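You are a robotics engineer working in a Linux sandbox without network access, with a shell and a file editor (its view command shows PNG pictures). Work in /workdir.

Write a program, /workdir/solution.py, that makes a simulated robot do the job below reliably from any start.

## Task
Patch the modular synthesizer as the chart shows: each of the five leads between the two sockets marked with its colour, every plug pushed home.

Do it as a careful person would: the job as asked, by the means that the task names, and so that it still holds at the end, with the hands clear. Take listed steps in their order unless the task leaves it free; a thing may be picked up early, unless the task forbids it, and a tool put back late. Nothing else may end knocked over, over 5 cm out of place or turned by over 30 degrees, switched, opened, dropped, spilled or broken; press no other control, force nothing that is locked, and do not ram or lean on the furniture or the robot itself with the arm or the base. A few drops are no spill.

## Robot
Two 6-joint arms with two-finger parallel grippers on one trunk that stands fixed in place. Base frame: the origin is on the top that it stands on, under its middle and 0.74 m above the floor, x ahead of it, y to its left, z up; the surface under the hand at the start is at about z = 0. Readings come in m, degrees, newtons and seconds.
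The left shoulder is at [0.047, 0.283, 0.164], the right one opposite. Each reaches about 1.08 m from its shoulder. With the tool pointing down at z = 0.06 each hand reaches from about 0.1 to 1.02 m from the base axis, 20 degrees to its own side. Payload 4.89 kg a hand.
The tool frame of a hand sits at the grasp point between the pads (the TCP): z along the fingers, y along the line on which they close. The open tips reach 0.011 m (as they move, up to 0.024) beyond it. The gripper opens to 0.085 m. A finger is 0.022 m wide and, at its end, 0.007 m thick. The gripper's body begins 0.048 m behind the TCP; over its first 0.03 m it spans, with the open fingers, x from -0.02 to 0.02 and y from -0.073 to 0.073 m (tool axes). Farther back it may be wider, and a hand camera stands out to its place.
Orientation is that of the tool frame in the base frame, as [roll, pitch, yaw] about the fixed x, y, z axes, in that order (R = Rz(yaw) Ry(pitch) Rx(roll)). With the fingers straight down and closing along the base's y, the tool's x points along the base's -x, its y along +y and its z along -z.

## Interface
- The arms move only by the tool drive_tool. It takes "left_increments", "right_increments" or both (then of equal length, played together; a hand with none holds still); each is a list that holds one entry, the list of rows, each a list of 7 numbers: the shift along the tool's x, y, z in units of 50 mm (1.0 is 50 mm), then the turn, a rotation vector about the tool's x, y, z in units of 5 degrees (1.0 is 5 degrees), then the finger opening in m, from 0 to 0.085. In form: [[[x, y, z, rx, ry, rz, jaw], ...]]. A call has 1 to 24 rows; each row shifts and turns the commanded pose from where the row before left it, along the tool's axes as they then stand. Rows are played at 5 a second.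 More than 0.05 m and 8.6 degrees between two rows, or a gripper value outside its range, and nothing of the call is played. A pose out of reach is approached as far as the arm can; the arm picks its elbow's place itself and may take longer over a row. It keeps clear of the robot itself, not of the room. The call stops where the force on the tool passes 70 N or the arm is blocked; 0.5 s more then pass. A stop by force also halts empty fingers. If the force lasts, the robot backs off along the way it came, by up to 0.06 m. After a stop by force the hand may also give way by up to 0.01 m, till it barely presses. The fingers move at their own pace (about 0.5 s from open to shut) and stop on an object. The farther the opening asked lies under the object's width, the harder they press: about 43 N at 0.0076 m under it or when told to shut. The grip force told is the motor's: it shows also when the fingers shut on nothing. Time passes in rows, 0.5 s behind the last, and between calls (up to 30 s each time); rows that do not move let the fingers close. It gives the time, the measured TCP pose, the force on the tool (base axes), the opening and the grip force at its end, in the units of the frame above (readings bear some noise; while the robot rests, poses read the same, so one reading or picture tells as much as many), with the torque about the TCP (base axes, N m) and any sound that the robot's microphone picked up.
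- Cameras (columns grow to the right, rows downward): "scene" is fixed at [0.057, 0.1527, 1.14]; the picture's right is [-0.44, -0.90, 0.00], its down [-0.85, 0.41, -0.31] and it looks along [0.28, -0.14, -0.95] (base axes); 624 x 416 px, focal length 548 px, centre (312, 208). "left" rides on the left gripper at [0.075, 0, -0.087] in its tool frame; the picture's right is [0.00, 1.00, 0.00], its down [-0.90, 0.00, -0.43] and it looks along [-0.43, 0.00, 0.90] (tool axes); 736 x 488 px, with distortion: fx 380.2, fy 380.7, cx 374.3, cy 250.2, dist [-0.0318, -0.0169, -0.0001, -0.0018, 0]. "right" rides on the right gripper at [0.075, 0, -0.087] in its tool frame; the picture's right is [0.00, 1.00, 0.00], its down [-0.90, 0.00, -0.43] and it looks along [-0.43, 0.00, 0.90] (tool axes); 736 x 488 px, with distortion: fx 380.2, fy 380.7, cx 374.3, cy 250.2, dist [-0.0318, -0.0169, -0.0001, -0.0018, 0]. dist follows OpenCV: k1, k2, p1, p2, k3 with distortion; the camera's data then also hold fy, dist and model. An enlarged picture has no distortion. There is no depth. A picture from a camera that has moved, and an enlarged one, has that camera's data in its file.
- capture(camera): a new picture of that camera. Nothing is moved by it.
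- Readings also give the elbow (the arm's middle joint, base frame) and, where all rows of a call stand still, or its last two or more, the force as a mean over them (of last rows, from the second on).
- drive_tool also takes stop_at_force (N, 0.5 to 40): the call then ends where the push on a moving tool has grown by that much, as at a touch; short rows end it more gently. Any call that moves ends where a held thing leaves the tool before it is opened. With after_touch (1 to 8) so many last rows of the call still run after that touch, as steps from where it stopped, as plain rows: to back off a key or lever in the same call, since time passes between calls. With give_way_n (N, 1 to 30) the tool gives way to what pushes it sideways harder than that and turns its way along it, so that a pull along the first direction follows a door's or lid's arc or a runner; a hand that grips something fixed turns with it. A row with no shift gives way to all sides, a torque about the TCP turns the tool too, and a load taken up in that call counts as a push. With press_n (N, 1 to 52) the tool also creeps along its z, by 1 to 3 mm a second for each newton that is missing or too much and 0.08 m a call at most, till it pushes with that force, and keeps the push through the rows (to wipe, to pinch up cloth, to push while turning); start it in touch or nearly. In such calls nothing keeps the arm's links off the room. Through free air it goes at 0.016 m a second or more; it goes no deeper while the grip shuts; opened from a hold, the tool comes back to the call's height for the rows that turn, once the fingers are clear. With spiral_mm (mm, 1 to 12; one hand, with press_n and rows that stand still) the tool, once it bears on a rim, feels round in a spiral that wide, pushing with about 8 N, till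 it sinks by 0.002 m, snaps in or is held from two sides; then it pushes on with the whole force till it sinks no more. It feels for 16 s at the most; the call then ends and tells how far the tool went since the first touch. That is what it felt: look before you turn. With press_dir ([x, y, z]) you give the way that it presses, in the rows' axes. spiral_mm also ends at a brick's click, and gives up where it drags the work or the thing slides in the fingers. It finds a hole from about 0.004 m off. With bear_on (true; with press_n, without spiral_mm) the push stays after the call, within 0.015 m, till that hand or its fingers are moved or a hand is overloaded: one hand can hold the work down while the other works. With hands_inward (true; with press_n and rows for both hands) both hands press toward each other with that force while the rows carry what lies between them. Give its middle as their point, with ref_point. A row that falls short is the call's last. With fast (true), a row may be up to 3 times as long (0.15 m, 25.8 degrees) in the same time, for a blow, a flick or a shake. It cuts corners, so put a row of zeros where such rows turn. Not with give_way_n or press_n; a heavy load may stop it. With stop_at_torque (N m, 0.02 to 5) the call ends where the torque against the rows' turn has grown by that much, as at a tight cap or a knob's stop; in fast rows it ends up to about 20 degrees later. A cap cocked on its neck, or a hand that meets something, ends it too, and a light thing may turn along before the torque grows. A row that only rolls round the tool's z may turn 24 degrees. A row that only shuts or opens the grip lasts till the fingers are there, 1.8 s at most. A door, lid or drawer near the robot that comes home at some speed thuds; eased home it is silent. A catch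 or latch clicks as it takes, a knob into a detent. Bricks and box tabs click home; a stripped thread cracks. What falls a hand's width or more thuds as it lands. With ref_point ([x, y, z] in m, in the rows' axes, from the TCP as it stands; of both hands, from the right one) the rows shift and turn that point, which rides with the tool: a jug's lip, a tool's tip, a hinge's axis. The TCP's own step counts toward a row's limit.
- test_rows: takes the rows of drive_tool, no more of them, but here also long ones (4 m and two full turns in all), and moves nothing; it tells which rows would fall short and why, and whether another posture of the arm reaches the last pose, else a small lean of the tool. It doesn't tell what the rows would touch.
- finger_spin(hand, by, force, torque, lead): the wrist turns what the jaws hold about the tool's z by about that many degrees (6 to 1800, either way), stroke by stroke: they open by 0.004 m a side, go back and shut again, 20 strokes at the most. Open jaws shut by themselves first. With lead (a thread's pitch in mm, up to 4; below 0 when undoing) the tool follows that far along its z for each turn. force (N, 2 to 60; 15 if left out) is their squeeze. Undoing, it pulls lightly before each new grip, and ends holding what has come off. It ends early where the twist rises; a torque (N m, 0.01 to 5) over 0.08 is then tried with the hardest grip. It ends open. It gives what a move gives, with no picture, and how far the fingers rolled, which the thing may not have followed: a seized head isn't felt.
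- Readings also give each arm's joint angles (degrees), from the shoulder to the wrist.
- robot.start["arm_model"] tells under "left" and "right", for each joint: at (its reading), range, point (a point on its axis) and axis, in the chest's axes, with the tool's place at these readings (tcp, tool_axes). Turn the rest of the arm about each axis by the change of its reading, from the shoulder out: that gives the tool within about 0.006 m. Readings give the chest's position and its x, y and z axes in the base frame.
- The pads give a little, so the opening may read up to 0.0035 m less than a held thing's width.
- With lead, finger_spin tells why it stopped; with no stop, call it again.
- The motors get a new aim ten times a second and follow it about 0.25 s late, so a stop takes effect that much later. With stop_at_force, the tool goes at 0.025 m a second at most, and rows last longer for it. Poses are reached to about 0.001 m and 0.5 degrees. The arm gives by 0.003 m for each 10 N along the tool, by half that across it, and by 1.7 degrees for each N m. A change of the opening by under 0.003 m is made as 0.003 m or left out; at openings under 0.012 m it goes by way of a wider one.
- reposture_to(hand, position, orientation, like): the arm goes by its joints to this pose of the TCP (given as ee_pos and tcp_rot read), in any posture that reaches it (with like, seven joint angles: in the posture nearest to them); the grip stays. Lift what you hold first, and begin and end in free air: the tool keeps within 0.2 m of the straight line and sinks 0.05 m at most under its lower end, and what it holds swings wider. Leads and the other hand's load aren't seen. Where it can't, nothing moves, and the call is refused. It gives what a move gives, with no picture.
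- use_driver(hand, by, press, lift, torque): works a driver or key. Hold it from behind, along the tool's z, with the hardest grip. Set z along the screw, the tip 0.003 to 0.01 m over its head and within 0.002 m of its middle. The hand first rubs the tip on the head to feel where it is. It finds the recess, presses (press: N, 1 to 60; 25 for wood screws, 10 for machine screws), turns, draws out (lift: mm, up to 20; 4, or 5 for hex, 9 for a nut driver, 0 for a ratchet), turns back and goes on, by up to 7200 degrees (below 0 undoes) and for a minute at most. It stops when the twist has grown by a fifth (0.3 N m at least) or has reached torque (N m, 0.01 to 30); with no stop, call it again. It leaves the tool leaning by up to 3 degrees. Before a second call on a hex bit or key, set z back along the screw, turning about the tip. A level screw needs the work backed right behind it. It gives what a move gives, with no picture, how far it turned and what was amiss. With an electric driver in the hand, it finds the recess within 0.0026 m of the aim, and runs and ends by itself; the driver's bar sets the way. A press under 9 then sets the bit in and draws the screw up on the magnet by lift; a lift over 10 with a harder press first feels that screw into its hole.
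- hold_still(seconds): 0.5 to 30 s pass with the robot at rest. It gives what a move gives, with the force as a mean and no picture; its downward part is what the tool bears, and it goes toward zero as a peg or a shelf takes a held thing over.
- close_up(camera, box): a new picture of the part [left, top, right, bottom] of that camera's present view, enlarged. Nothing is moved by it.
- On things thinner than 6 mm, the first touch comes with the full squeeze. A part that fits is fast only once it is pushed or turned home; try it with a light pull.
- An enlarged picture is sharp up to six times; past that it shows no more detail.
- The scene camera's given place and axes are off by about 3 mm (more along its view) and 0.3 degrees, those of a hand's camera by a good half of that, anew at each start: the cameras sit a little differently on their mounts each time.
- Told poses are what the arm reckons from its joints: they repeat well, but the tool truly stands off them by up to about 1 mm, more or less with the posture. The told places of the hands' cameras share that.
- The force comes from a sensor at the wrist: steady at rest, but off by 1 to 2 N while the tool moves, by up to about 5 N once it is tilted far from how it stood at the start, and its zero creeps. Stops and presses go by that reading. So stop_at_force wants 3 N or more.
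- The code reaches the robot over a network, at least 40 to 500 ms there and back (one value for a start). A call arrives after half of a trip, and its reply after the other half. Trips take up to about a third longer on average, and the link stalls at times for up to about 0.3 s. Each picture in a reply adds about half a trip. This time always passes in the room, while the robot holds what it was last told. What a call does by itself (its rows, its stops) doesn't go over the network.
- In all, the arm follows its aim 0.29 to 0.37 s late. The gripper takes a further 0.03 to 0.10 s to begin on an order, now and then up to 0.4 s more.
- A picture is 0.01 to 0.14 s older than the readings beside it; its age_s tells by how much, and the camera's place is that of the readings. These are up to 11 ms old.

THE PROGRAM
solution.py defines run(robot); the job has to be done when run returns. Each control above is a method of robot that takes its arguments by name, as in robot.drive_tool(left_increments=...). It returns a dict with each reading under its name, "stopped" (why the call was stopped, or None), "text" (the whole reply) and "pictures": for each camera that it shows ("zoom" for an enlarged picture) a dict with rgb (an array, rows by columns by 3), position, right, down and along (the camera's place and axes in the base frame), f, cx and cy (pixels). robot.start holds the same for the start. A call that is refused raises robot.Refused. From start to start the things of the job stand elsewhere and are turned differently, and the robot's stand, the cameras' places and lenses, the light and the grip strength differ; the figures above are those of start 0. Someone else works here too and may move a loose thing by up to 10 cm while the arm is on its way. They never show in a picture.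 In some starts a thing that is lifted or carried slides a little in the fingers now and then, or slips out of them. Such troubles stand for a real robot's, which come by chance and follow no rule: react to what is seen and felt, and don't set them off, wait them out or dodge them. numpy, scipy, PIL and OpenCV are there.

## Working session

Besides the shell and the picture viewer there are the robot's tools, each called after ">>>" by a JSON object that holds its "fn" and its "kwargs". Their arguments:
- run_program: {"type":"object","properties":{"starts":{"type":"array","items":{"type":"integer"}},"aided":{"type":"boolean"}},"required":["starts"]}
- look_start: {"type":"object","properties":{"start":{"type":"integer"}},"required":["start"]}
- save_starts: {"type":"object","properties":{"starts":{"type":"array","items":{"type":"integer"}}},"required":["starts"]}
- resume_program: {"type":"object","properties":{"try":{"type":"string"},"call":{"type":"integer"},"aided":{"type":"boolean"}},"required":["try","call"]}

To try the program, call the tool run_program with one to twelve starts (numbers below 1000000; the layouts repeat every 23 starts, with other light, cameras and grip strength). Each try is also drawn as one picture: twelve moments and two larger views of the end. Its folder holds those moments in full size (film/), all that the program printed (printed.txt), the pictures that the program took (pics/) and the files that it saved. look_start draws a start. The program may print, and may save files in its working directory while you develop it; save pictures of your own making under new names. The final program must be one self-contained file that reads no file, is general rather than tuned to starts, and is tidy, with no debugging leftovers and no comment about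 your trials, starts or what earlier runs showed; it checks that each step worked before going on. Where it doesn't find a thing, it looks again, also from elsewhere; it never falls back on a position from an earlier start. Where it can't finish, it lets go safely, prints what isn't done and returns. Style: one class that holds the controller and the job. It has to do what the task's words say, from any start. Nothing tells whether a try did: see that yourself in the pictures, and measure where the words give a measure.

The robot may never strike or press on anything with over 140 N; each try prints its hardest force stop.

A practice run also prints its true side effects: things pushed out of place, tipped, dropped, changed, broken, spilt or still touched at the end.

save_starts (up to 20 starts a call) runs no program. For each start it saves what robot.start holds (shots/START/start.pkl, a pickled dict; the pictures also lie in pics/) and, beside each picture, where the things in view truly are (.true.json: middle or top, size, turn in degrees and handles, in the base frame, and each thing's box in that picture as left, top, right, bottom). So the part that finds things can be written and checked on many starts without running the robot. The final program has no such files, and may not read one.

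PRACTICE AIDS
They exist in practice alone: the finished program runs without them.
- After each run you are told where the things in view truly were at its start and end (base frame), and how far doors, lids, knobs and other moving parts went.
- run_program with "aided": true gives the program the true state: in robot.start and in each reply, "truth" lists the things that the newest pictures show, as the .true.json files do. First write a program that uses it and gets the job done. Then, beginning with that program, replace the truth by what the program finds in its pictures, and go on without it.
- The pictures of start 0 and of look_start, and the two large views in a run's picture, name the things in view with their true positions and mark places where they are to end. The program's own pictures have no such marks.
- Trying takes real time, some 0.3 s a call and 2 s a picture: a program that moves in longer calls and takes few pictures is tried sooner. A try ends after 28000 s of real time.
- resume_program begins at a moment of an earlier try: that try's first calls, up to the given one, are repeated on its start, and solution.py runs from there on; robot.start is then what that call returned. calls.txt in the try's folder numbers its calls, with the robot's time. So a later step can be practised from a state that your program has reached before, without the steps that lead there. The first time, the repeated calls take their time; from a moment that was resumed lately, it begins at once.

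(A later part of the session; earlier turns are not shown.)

>>> {"fn": "run_program", "kwargs": {"starts": [124,125,126,127,128,129,130,131,132,133,134,135]}}

```text
start 124: the program ran to its end; ended at 1483 s after 691 calls; force stops 0; side effects: none; picture: runs/063_start124/film.png
truly, at the start (base frame, m): red patch lead middle [0.331, 0.402, 0.004]; red patch plug middle [0.245, 0.304, 0.007], turned 150.0 degrees; red patch plug middle [0.287, 0.279, 0.007], turned 148.0 degrees; yellow patch lead middle [0.346, 0.41, 0.006]; yellow patch plug middle [0.352, 0.281, 0.007], turned -90.0 degrees; yellow patch plug middle [0.401, 0.291, 0.007], turned 35.0 degrees; blue patch lead middle [0.201, -0.361, 0.003]; blue patch plug middle [0.163, -0.236, 0.007], turned -3.0 degrees; blue patch plug middle [0.21, -0.231, 0.007], turned -156.0 degrees; green patch lead middle [0.516, 0.387, 0.003]; green patch plug middle [0.482, 0.262, 0.007], turned 124.0 degrees; green patch plug middle [0.53, 0.258, 0.007], turned 141.0 degrees; purple patch lead middle [0.306, -0.437, 0.003]; purple patch plug middle [0.329, -0.31, 0.007], turned -44.0 degrees; purple patch plug middle [0.374, -0.327, 0.007], turned -39.0 degrees; patch chart middle [0.634, -0.059, 0.133], turned -90.0 degrees
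truly, at the end (base frame, m): red patch lead middle [0.338, 0.099, 0.098]; red patch plug middle [0.387, 0.133, 0.066], turned 29.0 degrees; red patch plug middle [0.387, 0.059, 0.066], turned -147.0 degrees; yellow patch lead middle [0.404, 0.045, 0.138]; yellow patch plug middle [0.387, -0.089, 0.066], turned -169.0 degrees; yellow patch plug middle [0.337, 0.133, 0.066], turned 31.0 degrees; blue patch lead middle [0.387, 0.077, 0.137]; blue patch plug middle [0.337, 0.059, 0.066], turned -121.0 degrees; blue patch plug middle [0.387, -0.015, 0.066], turned -103.0 degrees; green patch lead middle [0.32, -0.129, 0.116]; green patch plug middle [0.287, -0.015, 0.066], turned 48.0 degrees; green patch plug middle [0.387, -0.163, 0.066], turned 82.0 degrees; purple patch lead middle [0.318, -0.187, 0.096]; purple patch plug middle [0.337, -0.089, 0.066], turned 136.0 degrees; purple patch plug middle [0.337, -0.163, 0.066], turned 107.0 degrees

start 125: the program ran to its end; ended at 1937 s after 841 calls; force stops 0; side effects: none; picture: runs/063_start125/film.png
truly, at the start (base frame, m): yellow patch lead middle [0.345, 0.409, 0.003]; yellow patch plug middle [0.269, 0.304, 0.007], turned -7.0 degrees; yellow patch plug middle [0.312, 0.284, 0.007], turned 147.0 degrees; blue patch lead middle [0.224, -0.457, 0.003]; blue patch plug middle [0.23, -0.327, 0.007], turned -23.0 degrees; blue patch plug middle [0.277, -0.338, 0.007], turned -176.0 degrees; green patch lead middle [0.551, 0.349, 0.003]; green patch plug middle [0.503, 0.228, 0.007], turned 117.0 degrees; green patch plug middle [0.55, 0.219, 0.007], turned 135.0 degrees; purple patch lead middle [0.437, -0.415, 0.003]; purple patch plug middle [0.34, -0.327, 0.007], turned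 15.0 degrees; purple patch plug middle [0.379, -0.298, 0.007], turned 20.0 degrees; patch chart middle [0.574, -0.056, 0.133], turned -91.0 degrees
truly, at the end (base frame, m): red patch lead middle [0.289, 0.092, 0.098]; red patch plug middle [0.337, 0.133, 0.066], turned 27.0 degrees; red patch plug middle [0.337, 0.059, 0.066], turned -136.0 degrees; yellow patch lead middle [0.34, 0.03, 0.15]; yellow patch plug middle [0.337, -0.089, 0.066], turned -116.0 degrees; yellow patch plug middle [0.287, 0.133, 0.066], turned -157.0 degrees; blue patch lead middle [0.348, 0.073, 0.132]; blue patch plug middle [0.287, 0.059, 0.066], turned -112.0 degrees; blue patch plug middle [0.337, -0.015, 0.066], turned -84.0 degrees; green patch lead middle [0.258, -0.137, 0.142]; green patch plug middle [0.337, -0.163, 0.066], turned 122.0 degrees; green patch plug middle [0.237, -0.015, 0.066], turned 153.0 degrees; purple patch lead middle [0.346, -0.152, 0.087]; purple patch plug middle [0.287, -0.089, 0.066], turned 169.0 degrees; purple patch plug middle [0.287, -0.163, 0.066], turned 129.0 degrees

start 126: the program ran to its end; ended at 1856 s after 814 calls; force stops 0; side effects: none; picture: runs/063_start126/film.png
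truly, at the start (base frame, m): red patch lead middle [0.264, 0.417, 0.003]; red patch plug middle [0.246, 0.288, 0.007], turned 35.0 degrees; red patch plug middle [0.294, 0.29, 0.007], turned 171.0 degrees; yellow patch lead middle [0.342, 0.478, 0.003]; yellow patch plug middle [0.332, 0.349, 0.007], turned 26.0 degrees; yellow patch plug middle [0.38, 0.354, 0.007], turned 179.0 degrees; blue patch lead middle [0.258, -0.393, 0.003]; blue patch plug middle [0.27, -0.263, 0.007], turned -26.0 degrees; blue patch plug middle [0.316, -0.276, 0.007], turned -178.0 degrees; green patch lead middle [0.534, 0.467, 0.003]; green patch plug middle [0.447, 0.371, 0.007], turned 97.0 degrees; green patch plug middle [0.488, 0.346, 0.007], turned 115.0 degrees; purple patch lead middle [0.36, -0.377, 0.003]; purple patch plug middle [0.395, -0.252, 0.007], turned -51.0 degrees; purple patch plug middle [0.438, -0.273, 0.007], turned -44.0 degrees; patch chart middle [0.622, 0.041, 0.133], turned -90.0 degrees
truly, at the end (base frame, m): red patch lead middle [0.388, 0.207, 0.096]; red patch plug middle [0.387, 0.109, 0.066], turned 156.0 degrees; red patch plug middle [0.387, 0.183, 0.066], turned -146.0 degrees; yellow patch lead middle [0.336, 0.058, 0.126]; yellow patch plug middle [0.387, -0.039, 0.066], turned 136.0 degrees; yellow patch plug middle [0.337, 0.183, 0.066], turned -124.0 degrees; blue patch lead middle [0.422, 0.113, 0.115]; blue patch plug middle [0.387, 0.035, 0.066], turned -165.0 degrees; blue patch plug middle [0.337, 0.109, 0.066], turned 166.0 degrees; green patch lead middle [0.313, -0.084, 0.102]; green patch plug middle [0.287, 0.035, 0.066], turned 26.0 degrees; green patch plug middle [0.387, -0.113, 0.066], turned 79.0 degrees; purple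 patch lead middle [0.373, -0.127, 0.106]; purple patch plug middle [0.337, -0.113, 0.066], turned 88.0 degrees; purple patch plug middle [0.337, -0.039, 0.066], turned -2.0 degrees

start 127: the program ran to its end; ended at 1692 s after 708 calls; force stops 0; side effects: none; picture: runs/063_start127/film.png
truly, at the start (base frame, m): red patch lead middle [0.217, 0.47, 0.003]; red patch plug middle [0.155, 0.356, 0.007], turned 15.0 degrees; red patch plug middle [0.201, 0.341, 0.007], turned 150.0 degrees; yellow patch lead middle [0.359, 0.451, 0.004]; yellow patch plug middle [0.306, 0.332, 0.007], turned 164.0 degrees; yellow patch plug middle [0.354, 0.321, 0.007], turned 167.0 degrees; blue patch plug middle [0.067, -0.093, 0.007], turned -40.0 degrees; blue patch plug middle [0.108, -0.117, 0.007], turned 168.0 degrees; green patch lead middle [0.431, 0.441, 0.004]; green patch plug middle [0.458, 0.315, 0.007], turned 21.0 degrees; green patch plug middle [0.502, 0.332, 0.007], turned 27.0 degrees; purple patch lead middle [0.295, -0.414, 0.003]; purple patch plug middle [0.272, -0.286, 0.007], turned -23.0 degrees; purple patch plug middle [0.32, -0.287, 0.007], turned -18.0 degrees; patch chart middle [0.578, 0.041, 0.133], turned -89.0 degrees
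truly, at the end (base frame, m): red patch lead middle [0.36, 0.184, 0.09]; red patch plug middle [0.337, 0.183, 0.066], turned 31.0 degrees; red patch plug middle [0.337, 0.109, 0.066], turned -82.0 degrees; yellow patch lead middle [0.339, 0.072, 0.104]; yellow patch plug middle [0.287, 0.183, 0.066], turned 121.0 degrees; yellow patch plug middle [0.337, -0.039, 0.066], turned 78.0 degrees; blue patch lead middle [0.348, 0.12, 0.135]; blue patch plug middle [0.287, 0.109, 0.066], turned -109.0 degrees; blue patch plug middle [0.337, 0.035, 0.066], turned -121.0 degrees; green patch lead middle [0.27, -0.083, 0.11]; green patch plug middle [0.337, -0.113, 0.066], turned 138.0 degrees; green patch plug middle [0.237, 0.035, 0.066], turned -88.0 degrees; purple patch lead middle [0.291, -0.138, 0.098]; purple patch plug middle [0.287, -0.039, 0.066], turned -160.0 degrees; purple patch plug middle [0.287, -0.113, 0.066], turned 132.0 degrees

start 128: the program ran to its end; ended at 1437 s after 649 calls; force stops 0; side effects: none; picture: runs/063_start128/film.png
truly, at the start (base frame, m): red patch lead middle [0.229, 0.367, 0.003]; red patch plug middle [0.212, 0.238, 0.007], turned 36.0 degrees; red patch plug middle [0.26, 0.24, 0.007], turned 171.0 degrees; yellow patch lead middle [0.382, 0.42, 0.004]; yellow patch plug middle [0.335, 0.299, 0.007], turned 160.0 degrees; yellow patch plug middle [0.381, 0.292, 0.007], turned 175.0 degrees; blue patch lead middle [0.247, -0.422, 0.003]; blue patch plug middle [0.233, -0.293, 0.007], turned -14.0 degrees; blue patch plug middle [0.28, -0.296, 0.007], turned -167.0 degrees; green patch lead middle [0.423, 0.425, 0.004]; green patch plug middle [0.446, 0.289, 0.007], turned -159.0 degrees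; green patch plug middle [0.486, 0.323, 0.007], turned 19.0 degrees; purple patch lead middle [0.452, -0.437, 0.003]; purple patch plug middle [0.364, -0.341, 0.007], turned 10.0 degrees; purple patch plug middle [0.405, -0.316, 0.007], turned 15.0 degrees; patch chart middle [0.62, -0.016, 0.133], turned -92.0 degrees
truly, at the end (base frame, m): red patch lead middle [0.448, 0.102, 0.094]; red patch plug middle [0.387, 0.133, 0.066], turned 37.0 degrees; red patch plug middle [0.387, 0.059, 0.066], turned -124.0 degrees; yellow patch lead middle [0.327, -0.006, 0.122]; yellow patch plug middle [0.387, -0.089, 0.066], turned 130.0 degrees; yellow patch plug middle [0.337, 0.133, 0.066], turned -167.0 degrees; blue patch lead middle [0.399, 0.073, 0.119]; blue patch plug middle [0.337, 0.059, 0.066], turned -111.0 degrees; blue patch plug middle [0.387, -0.015, 0.066], turned -96.0 degrees; green patch lead middle [0.301, -0.121, 0.137]; green patch plug middle [0.287, -0.015, 0.066], turned 14.0 degrees; green patch plug middle [0.387, -0.163, 0.066], turned 79.0 degrees; purple patch lead middle [0.316, -0.186, 0.098]; purple patch plug middle [0.337, -0.089, 0.066], turned 174.0 degrees; purple patch plug middle [0.337, -0.163, 0.066], turned 110.0 degrees

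start 129: the program ran to its end; ended at 1455 s after 652 calls; force stops 0; side effects: none; picture: runs/063_start129/film.png
truly, at the start (base frame, m): red patch lead middle [0.282, 0.349, 0.003]; yellow patch lead middle [0.322, 0.388, 0.005]; yellow patch plug middle [0.35, 0.265, 0.007], turned 13.0 degrees; yellow patch plug middle [0.378, 0.272, 0.007], turned 20.0 degrees; blue patch lead middle [0.297, -0.403, 0.003]; blue patch plug middle [0.244, -0.285, 0.007], turned 4.0 degrees; blue patch plug middle [0.29, -0.274, 0.007], turned -149.0 degrees; green patch lead middle [0.536, 0.399, 0.003]; green patch plug middle [0.5, 0.275, 0.007], turned 123.0 degrees; green patch plug middle [0.548, 0.27, 0.007], turned 140.0 degrees; purple patch lead middle [0.409, -0.435, 0.003]; purple patch plug middle [0.447, -0.311, 0.007], turned -53.0 degrees; purple patch plug middle [0.49, -0.333, 0.007], turned -46.0 degrees; patch chart middle [0.62, -0.026, 0.133], turned -88.0 degrees
truly, at the end (base frame, m): red patch lead middle [0.449, 0.097, 0.092]; red patch plug middle [0.387, 0.133, 0.066], turned 36.0 degrees; red patch plug middle [0.387, 0.059, 0.066], turned -125.0 degrees; yellow patch lead middle [0.401, 0.035, 0.123]; yellow patch plug middle [0.387, -0.089, 0.066], turned -163.0 degrees; yellow patch plug middle [0.337, 0.133, 0.066], turned -154.0 degrees; blue patch lead middle [0.397, 0.071, 0.131]; blue patch plug middle [0.337, 0.059, 0.066], turned -122.0 degrees; blue patch plug middle [0.387, -0.015, 0.066], turned -104.0 degrees; green patch lead middle [0.314, -0.13, 0.126]; green patch plug middle [0.387, -0.163, 0.066], turned 128.0 degrees; green patch plug middle [0.287, -0.015, 0.066], turned -124.0 degrees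; purple patch lead middle [0.379, -0.175, 0.104]; purple patch plug middle [0.337, -0.163, 0.066], turned 104.0 degrees; purple patch plug middle [0.337, -0.089, 0.066], turned -22.0 degrees

start 130: the program ran to its end; ended at 1753 s after 821 calls; force stops 0; side effects: none; picture: runs/063_start130/film.png
truly, at the start (base frame, m): red patch lead middle [0.193, 0.301, 0.003]; red patch plug middle [0.165, 0.174, 0.007], turned 31.0 degrees; red patch plug middle [0.213, 0.173, 0.007], turned 166.0 degrees; yellow patch lead middle [0.366, 0.359, 0.005]; yellow patch plug middle [0.297, 0.243, 0.007], turned 156.0 degrees; yellow patch plug middle [0.344, 0.238, 0.007], turned 158.0 degrees; blue patch lead middle [0.412, -0.454, 0.005]; blue patch plug middle [0.32, -0.364, 0.007], turned 32.0 degrees; blue patch plug middle [0.357, -0.335, 0.007], turned 45.0 degrees; green patch lead middle [0.454, 0.371, 0.005]; green patch plug middle [0.479, 0.246, 0.007], turned -161.0 degrees; green patch plug middle [0.525, 0.26, 0.007], turned 25.0 degrees; purple patch lead middle [0.435, -0.437, 0.005]; purple patch plug middle [0.431, -0.309, 0.007], turned -13.0 degrees; purple patch plug middle [0.478, -0.313, 0.007], turned 175.0 degrees; patch chart middle [0.629, -0.05, 0.133], turned -89.0 degrees
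truly, at the end (base frame, m): red patch lead middle [0.428, 0.145, 0.126]; red patch plug middle [0.387, 0.133, 0.066], turned -108.0 degrees; red patch plug middle [0.387, 0.059, 0.066], turned 11.0 degrees; yellow patch lead middle [0.392, 0.026, 0.144]; yellow patch plug middle [0.337, 0.133, 0.066], turned -27.0 degrees; yellow patch plug middle [0.387, -0.089, 0.066], turned 62.0 degrees; blue patch lead middle [0.392, 0.066, 0.147]; blue patch plug middle [0.337, 0.059, 0.066], turned 20.0 degrees; blue patch plug middle [0.387, -0.015, 0.066], turned 136.0 degrees; green patch lead middle [0.299, -0.127, 0.125]; green patch plug middle [0.287, -0.015, 0.066], turned 21.0 degrees; green patch plug middle [0.387, -0.163, 0.066], turned 77.0 degrees; purple patch lead middle [0.328, -0.187, 0.095]; purple patch plug middle [0.337, -0.089, 0.066], turned 135.0 degrees; purple patch plug middle [0.337, -0.163, 0.066], turned 133.0 degrees

start 131: the program ran to its end; ended at 1656 s after 736 calls; force stops 0; side effects: none; picture: runs/063_start131/film.png
truly, at the start (base frame, m): red patch lead middle [0.293, 0.345, 0.003]; red patch plug middle [0.206, 0.252, 0.007], turned -25.0 degrees; red patch plug middle [0.245, 0.223, 0.007], turned 139.0 degrees; yellow patch lead middle [0.392, 0.417, 0.003]; yellow patch plug middle [0.32, 0.309, 0.007], turned -11.0 degrees; yellow patch plug middle [0.364, 0.29, 0.007], turned 149.0 degrees; blue patch lead middle [0.213, -0.447, 0.003]; blue patch plug middle [0.207, -0.317, 0.007], turned -18.0 degrees; blue patch plug middle [0.254, -0.323, 0.007], turned -170.0 degrees; green patch lead middle [0.533, 0.413, 0.003]; green patch plug middle [0.452, 0.312, 0.007], turned 100.0 degrees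; green patch plug middle [0.494, 0.289, 0.007], turned 118.0 degrees; purple patch lead middle [0.359, -0.443, 0.003]; purple patch plug middle [0.36, -0.313, 0.007], turned -34.0 degrees; purple patch plug middle [0.407, -0.322, 0.007], turned -29.0 degrees; patch chart middle [0.627, -0.058, 0.133], turned -89.0 degrees
truly, at the end (base frame, m): red patch lead middle [0.367, 0.131, 0.089]; red patch plug middle [0.387, 0.059, 0.066], turned -95.0 degrees; red patch plug middle [0.387, 0.133, 0.066], turned 151.0 degrees; yellow patch lead middle [0.369, 0.007, 0.112]; yellow patch plug middle [0.337, 0.133, 0.066], turned 95.0 degrees; yellow patch plug middle [0.387, -0.089, 0.066], turned 68.0 degrees; blue patch lead middle [0.402, 0.071, 0.126]; blue patch plug middle [0.337, 0.059, 0.066], turned -145.0 degrees; blue patch plug middle [0.387, -0.015, 0.066], turned -139.0 degrees; green patch lead middle [0.307, -0.133, 0.109]; green patch plug middle [0.287, -0.015, 0.066], turned 22.0 degrees; green patch plug middle [0.387, -0.163, 0.066], turned 80.0 degrees; purple patch lead middle [0.328, -0.191, 0.122]; purple patch plug middle [0.337, -0.089, 0.066], turned 167.0 degrees; purple patch plug middle [0.337, -0.163, 0.066], turned 107.0 degrees

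start 132: the program ran to its end; ended at 1795 s after 715 calls; force stops 0; side effects: none; picture: runs/063_start132/film.png
truly, at the start (base frame, m): red patch lead middle [0.285, 0.395, 0.003]; red patch plug middle [0.248, 0.271, 0.007], turned 27.0 degrees; red patch plug middle [0.295, 0.266, 0.007], turned 162.0 degrees; yellow patch lead middle [0.382, 0.385, 0.003]; yellow patch plug middle [0.353, 0.259, 0.007], turned 17.0 degrees; yellow patch plug middle [0.401, 0.257, 0.007], turned 171.0 degrees; blue patch lead middle [0.312, -0.38, 0.004]; blue patch plug middle [0.229, -0.282, 0.007], turned 32.0 degrees; blue patch plug middle [0.267, -0.257, 0.007], turned 27.0 degrees; green patch lead middle [0.535, 0.387, 0.003]; green patch plug middle [0.453, 0.287, 0.007], turned 100.0 degrees; green patch plug middle [0.495, 0.264, 0.007], turned 117.0 degrees; purple patch lead middle [0.361, -0.426, 0.004]; purple patch plug middle [0.349, -0.297, 0.007], turned 38.0 degrees; purple patch plug middle [0.397, -0.301, 0.007], turned -22.0 degrees; patch chart middle [0.622, -0.092, 0.133], turned -92.0 degrees
truly, at the end (base frame, m): red patch lead middle [0.449, 0.097, 0.093]; red patch plug middle [0.387, 0.133, 0.066], turned 32.0 degrees; red patch plug middle [0.387, 0.059, 0.066], turned -132.0 degrees; yellow patch lead middle [0.401, 0.047, 0.131]; yellow patch plug middle [0.337, 0.133, 0.066], turned -127.0 degrees; yellow patch plug middle [0.387, -0.089, 0.066], turned -48.0 degrees; blue patch lead middle [0.384, 0.077, 0.134]; blue patch plug middle [0.337, 0.059, 0.066], turned -111.0 degrees; blue patch plug middle [0.387, -0.015, 0.066], turned -98.0 degrees; green patch lead middle [0.325, -0.132, 0.104];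 green patch plug middle [0.287, -0.015, 0.066], turned 67.0 degrees; green patch plug middle [0.387, -0.163, 0.066], turned 82.0 degrees; purple patch lead middle [0.373, -0.177, 0.111]; purple patch plug middle [0.337, -0.163, 0.066], turned 89.0 degrees; purple patch plug middle [0.337, -0.089, 0.066], turned 51.0 degrees

start 133: the program ran to its end; ended at 1635 s after 684 calls; force stops 0; side effects: none; picture: runs/063_start133/film.png
truly, at the start (base frame, m): red patch lead middle [0.223, 0.402, 0.003]; red patch plug middle [0.197, 0.275, 0.007], turned 32.0 degrees; red patch plug middle [0.245, 0.274, 0.007], turned 167.0 degrees; yellow patch lead middle [0.312, 0.383, 0.003]; yellow patch plug middle [0.3, 0.254, 0.007], turned 25.0 degrees; yellow patch plug middle [0.348, 0.258, 0.007], turned 178.0 degrees; blue patch lead middle [0.219, -0.379, 0.003]; blue patch plug middle [0.235, -0.25, 0.007], turned -27.0 degrees; blue patch plug middle [0.28, -0.264, 0.007], turned -180.0 degrees; green patch lead middle [0.448, 0.395, 0.003]; green patch plug middle [0.478, 0.269, 0.007], turned 153.0 degrees; green patch plug middle [0.522, 0.288, 0.007], turned 170.0 degrees; purple patch lead middle [0.351, -0.463, 0.003]; purple patch plug middle [0.359, -0.333, 0.007], turned -37.0 degrees; purple patch plug middle [0.405, -0.345, 0.007], turned -31.0 degrees; patch chart middle [0.623, -0.069, 0.133], turned -94.0 degrees
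truly, at the end (base frame, m): red patch lead middle [0.449, 0.099, 0.093]; red patch plug middle [0.387, 0.133, 0.066], turned 37.0 degrees; red patch plug middle [0.387, 0.059, 0.066], turned -138.0 degrees; yellow patch lead middle [0.369, 0.007, 0.109]; yellow patch plug middle [0.337, 0.133, 0.066], turned 115.0 degrees; yellow patch plug middle [0.387, -0.089, 0.066], turned 68.0 degrees; blue patch lead middle [0.402, 0.07, 0.116]; blue patch plug middle [0.337, 0.059, 0.066], turned -130.0 degrees; blue patch plug middle [0.387, -0.015, 0.066], turned -136.0 degrees; green patch lead middle [0.312, -0.134, 0.103]; green patch plug middle [0.287, -0.015, 0.066], turned 53.0 degrees; green patch plug middle [0.387, -0.163, 0.066], turned 79.0 degrees; purple patch lead middle [0.324, -0.188, 0.097]; purple patch plug middle [0.337, -0.089, 0.066], turned 151.0 degrees; purple patch plug middle [0.337, -0.163, 0.066], turned 111.0 degrees

start 134: the program ran to its end; ended at 1550 s after 667 calls; force stops 0; side effects: none; picture: runs/063_start134/film.png
truly, at the start (base frame, m): red patch lead middle [0.221, 0.391, 0.003]; red patch plug middle [0.207, 0.262, 0.007], turned 38.0 degrees; red patch plug middle [0.255, 0.266, 0.007], turned 173.0 degrees; yellow patch lead middle [0.332, 0.404, 0.003]; yellow patch plug middle [0.294, 0.281, 0.007], turned 13.0 degrees; yellow patch plug middle [0.341, 0.275, 0.007], turned 166.0 degrees; green patch lead middle [0.506, 0.4, 0.003]; green patch plug middle [0.5, 0.271, 0.007], turned 137.0 degrees; green patch plug middle [0.548, 0.277, 0.007], turned 154.0 degrees; purple patch lead middle [0.545, -0.437, 0.003]; purple patch plug middle [0.52, -0.31, 0.007], turned 5.0 degrees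; patch chart middle [0.622, -0.04, 0.133], turned -91.0 degrees
truly, at the end (base frame, m): red patch lead middle [0.449, 0.098, 0.093]; red patch plug middle [0.387, 0.133, 0.066], turned 35.0 degrees; red patch plug middle [0.387, 0.059, 0.066], turned -135.0 degrees; yellow patch lead middle [0.378, 0.014, 0.119]; yellow patch plug middle [0.337, 0.133, 0.066], turned 100.0 degrees; yellow patch plug middle [0.387, -0.089, 0.066], turned 68.0 degrees; blue patch lead middle [0.406, 0.067, 0.118]; blue patch plug middle [0.337, 0.059, 0.066], turned -132.0 degrees; blue patch plug middle [0.387, -0.015, 0.066], turned -111.0 degrees; green patch lead middle [0.313, -0.131, 0.124]; green patch plug middle [0.387, -0.163, 0.066], turned 130.0 degrees; green patch plug middle [0.287, -0.015, 0.066], turned -125.0 degrees; purple patch lead middle [0.377, -0.175, 0.103]; purple patch plug middle [0.337, -0.163, 0.066], turned 98.0 degrees; purple patch plug middle [0.337, -0.089, 0.066], turned -2.0 degrees

start 135: the program ran to its end; ended at 1707 s after 723 calls; force stops 0; side effects: none; picture: runs/063_start135/film.png
truly, at the start (base frame, m): red patch lead middle [0.248, 0.337, 0.003]; red patch plug middle [0.168, 0.229, 0.007], turned 44.0 degrees; red patch plug middle [0.216, 0.217, 0.007], turned 124.0 degrees; yellow patch lead middle [0.335, 0.391, 0.003]; yellow patch plug middle [0.269, 0.278, 0.007], turned -10.0 degrees; yellow patch plug middle [0.317, 0.263, 0.007], turned 155.0 degrees; blue patch lead middle [0.29, -0.472, 0.003]; blue patch plug middle [0.286, -0.342, 0.007], turned -18.0 degrees; blue patch plug middle [0.333, -0.349, 0.007], turned -171.0 degrees; green patch lead middle [0.437, 0.373, 0.003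]; green patch plug middle [0.431, 0.243, 0.007], turned 132.0 degrees; green patch plug middle [0.479, 0.25, 0.007], turned 149.0 degrees; purple patch lead middle [0.472, -0.45, 0.003]; purple patch plug middle [0.409, -0.336, 0.007], turned -5.0 degrees; purple patch plug middle [0.455, -0.321, 0.007], turned 1.0 degrees; patch chart middle [0.567, -0.047, 0.133], turned -91.0 degrees
truly, at the end (base frame, m): red patch lead middle [0.315, 0.132, 0.09]; red patch plug middle [0.337, 0.059, 0.066], turned -104.0 degrees; red patch plug middle [0.337, 0.133, 0.066], turned 159.0 degrees; yellow patch lead middle [0.341, 0.03, 0.142]; yellow patch plug middle [0.337, -0.089, 0.066], turned -105.0 degrees; yellow patch plug middle [0.287, 0.133, 0.066], turned -154.0 degrees; blue patch lead middle [0.351, 0.071, 0.127]; blue patch plug middle [0.287, 0.059, 0.066], turned -129.0 degrees; blue patch plug middle [0.337, -0.015, 0.066], turned -140.0 degrees; green patch lead middle [0.266, -0.135, 0.102]; green patch plug middle [0.337, -0.163, 0.066], turned 128.0 degrees; green patch plug middle [0.237, -0.015, 0.066], turned -132.0 degrees; purple patch lead middle [0.33, -0.173, 0.097]; purple patch plug middle [0.287, -0.163, 0.066], turned 105.0 degrees; purple patch plug middle [0.287, -0.089, 0.066], turned -10.0 degrees
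```

```bash
cd /workdir; for d in runs/063_start*; do echo "$d: $(wc -c < $d/printed.txt) bytes: $(head -c 300 $d/printed.txt)"; done; ls runs/063_start124 runs/063_start124/film; cmp solution.py dev/final_062.py && echo same; head -5 runs/063_start125/calls.txt | cut -c1-250
```

```text
runs/063_start124: 0 bytes: 
runs/063_start125: 0 bytes: 
runs/063_start126: 0 bytes: 
runs/063_start127: 0 bytes: 
runs/063_start128: 0 bytes: 
runs/063_start129: 0 bytes: 
runs/063_start130: 0 bytes: 
runs/063_start131: 0 bytes: 
runs/063_start132: 0 bytes: 
runs/063_start133: 0 bytes: 
runs/063_start134: 0 bytes: 
runs/063_start135: 0 bytes: 
runs/063_start124:
calls.txt
film
film.png
pics
printed.txt
solution.py

runs/063_start124/film:
00_0s.png
01_47s.png
02_106s.png
03_148s.png
04_240s.png
05_337s.png
06_537s.png
07_746s.png
08_922s.png
09_1078s.png
10_1332s.png
11_1483s.png
same
1 3.9 s drive_tool
2 7.8 s drive_tool
3 8.2 s capture
4 12.5 s drive_tool
5 12.8 s capture
```

View /workdir/runs/063_start130/film.png

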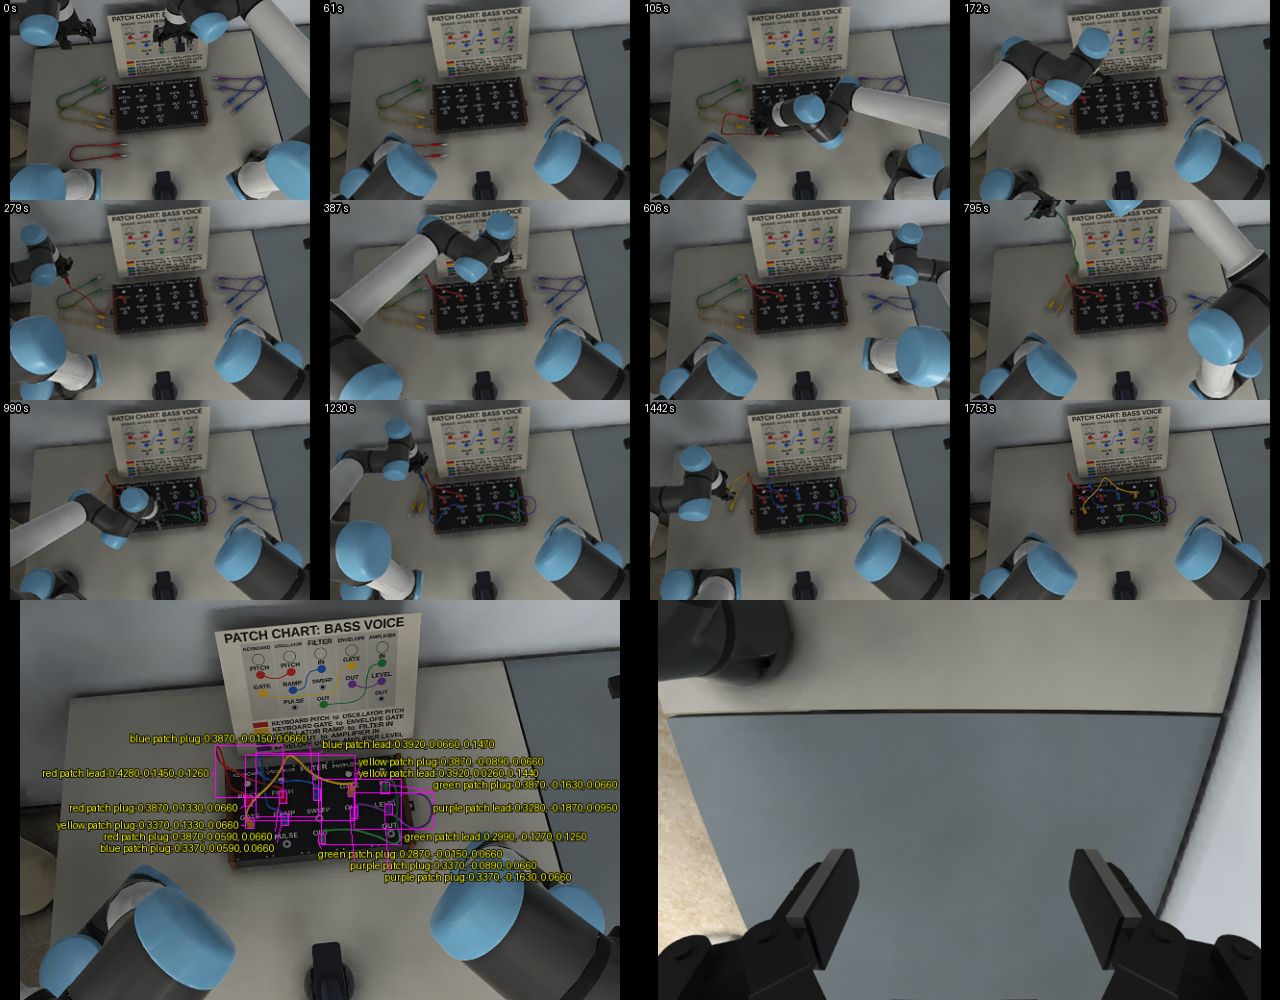

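```bash
cd /workdir; python3 - <<'E'
import glob
from PIL import Image, ImageDraw
fs=[sorted(glob.glob(d+'/film/*.png'))[-1] for d in sorted(glob.glob('runs/063_start*'))]
print(Image.open(fs[0]).size)
W,H=420,420
m=Image.new('RGB',(4*W,3*H))
for i,f in enumerate(fs):
    im=Image.open(f).convert('RGB'); w,h=im.size
    c=im.crop((int(w*.25),0,int(w*.25)+int(h*.8),int(h*.8))).resize((W,H),Image.LANCZOS).point(lambda v:min(255,int(255*(v/255)**0.7)))
    ImageDraw.Draw(c).text((4,4),f.split('/')[1],fill='yellow')
    m.paste(c,((i%4)*W,(i//4)*H))
m.save('pics/ends_063.png')
E
cut -d' ' -f4- runs/063_start*/calls.txt | sort | uniq -c | sort -rn | head
```

```text
(640, 400)
   7458 drive_tool
   1243 capture
```

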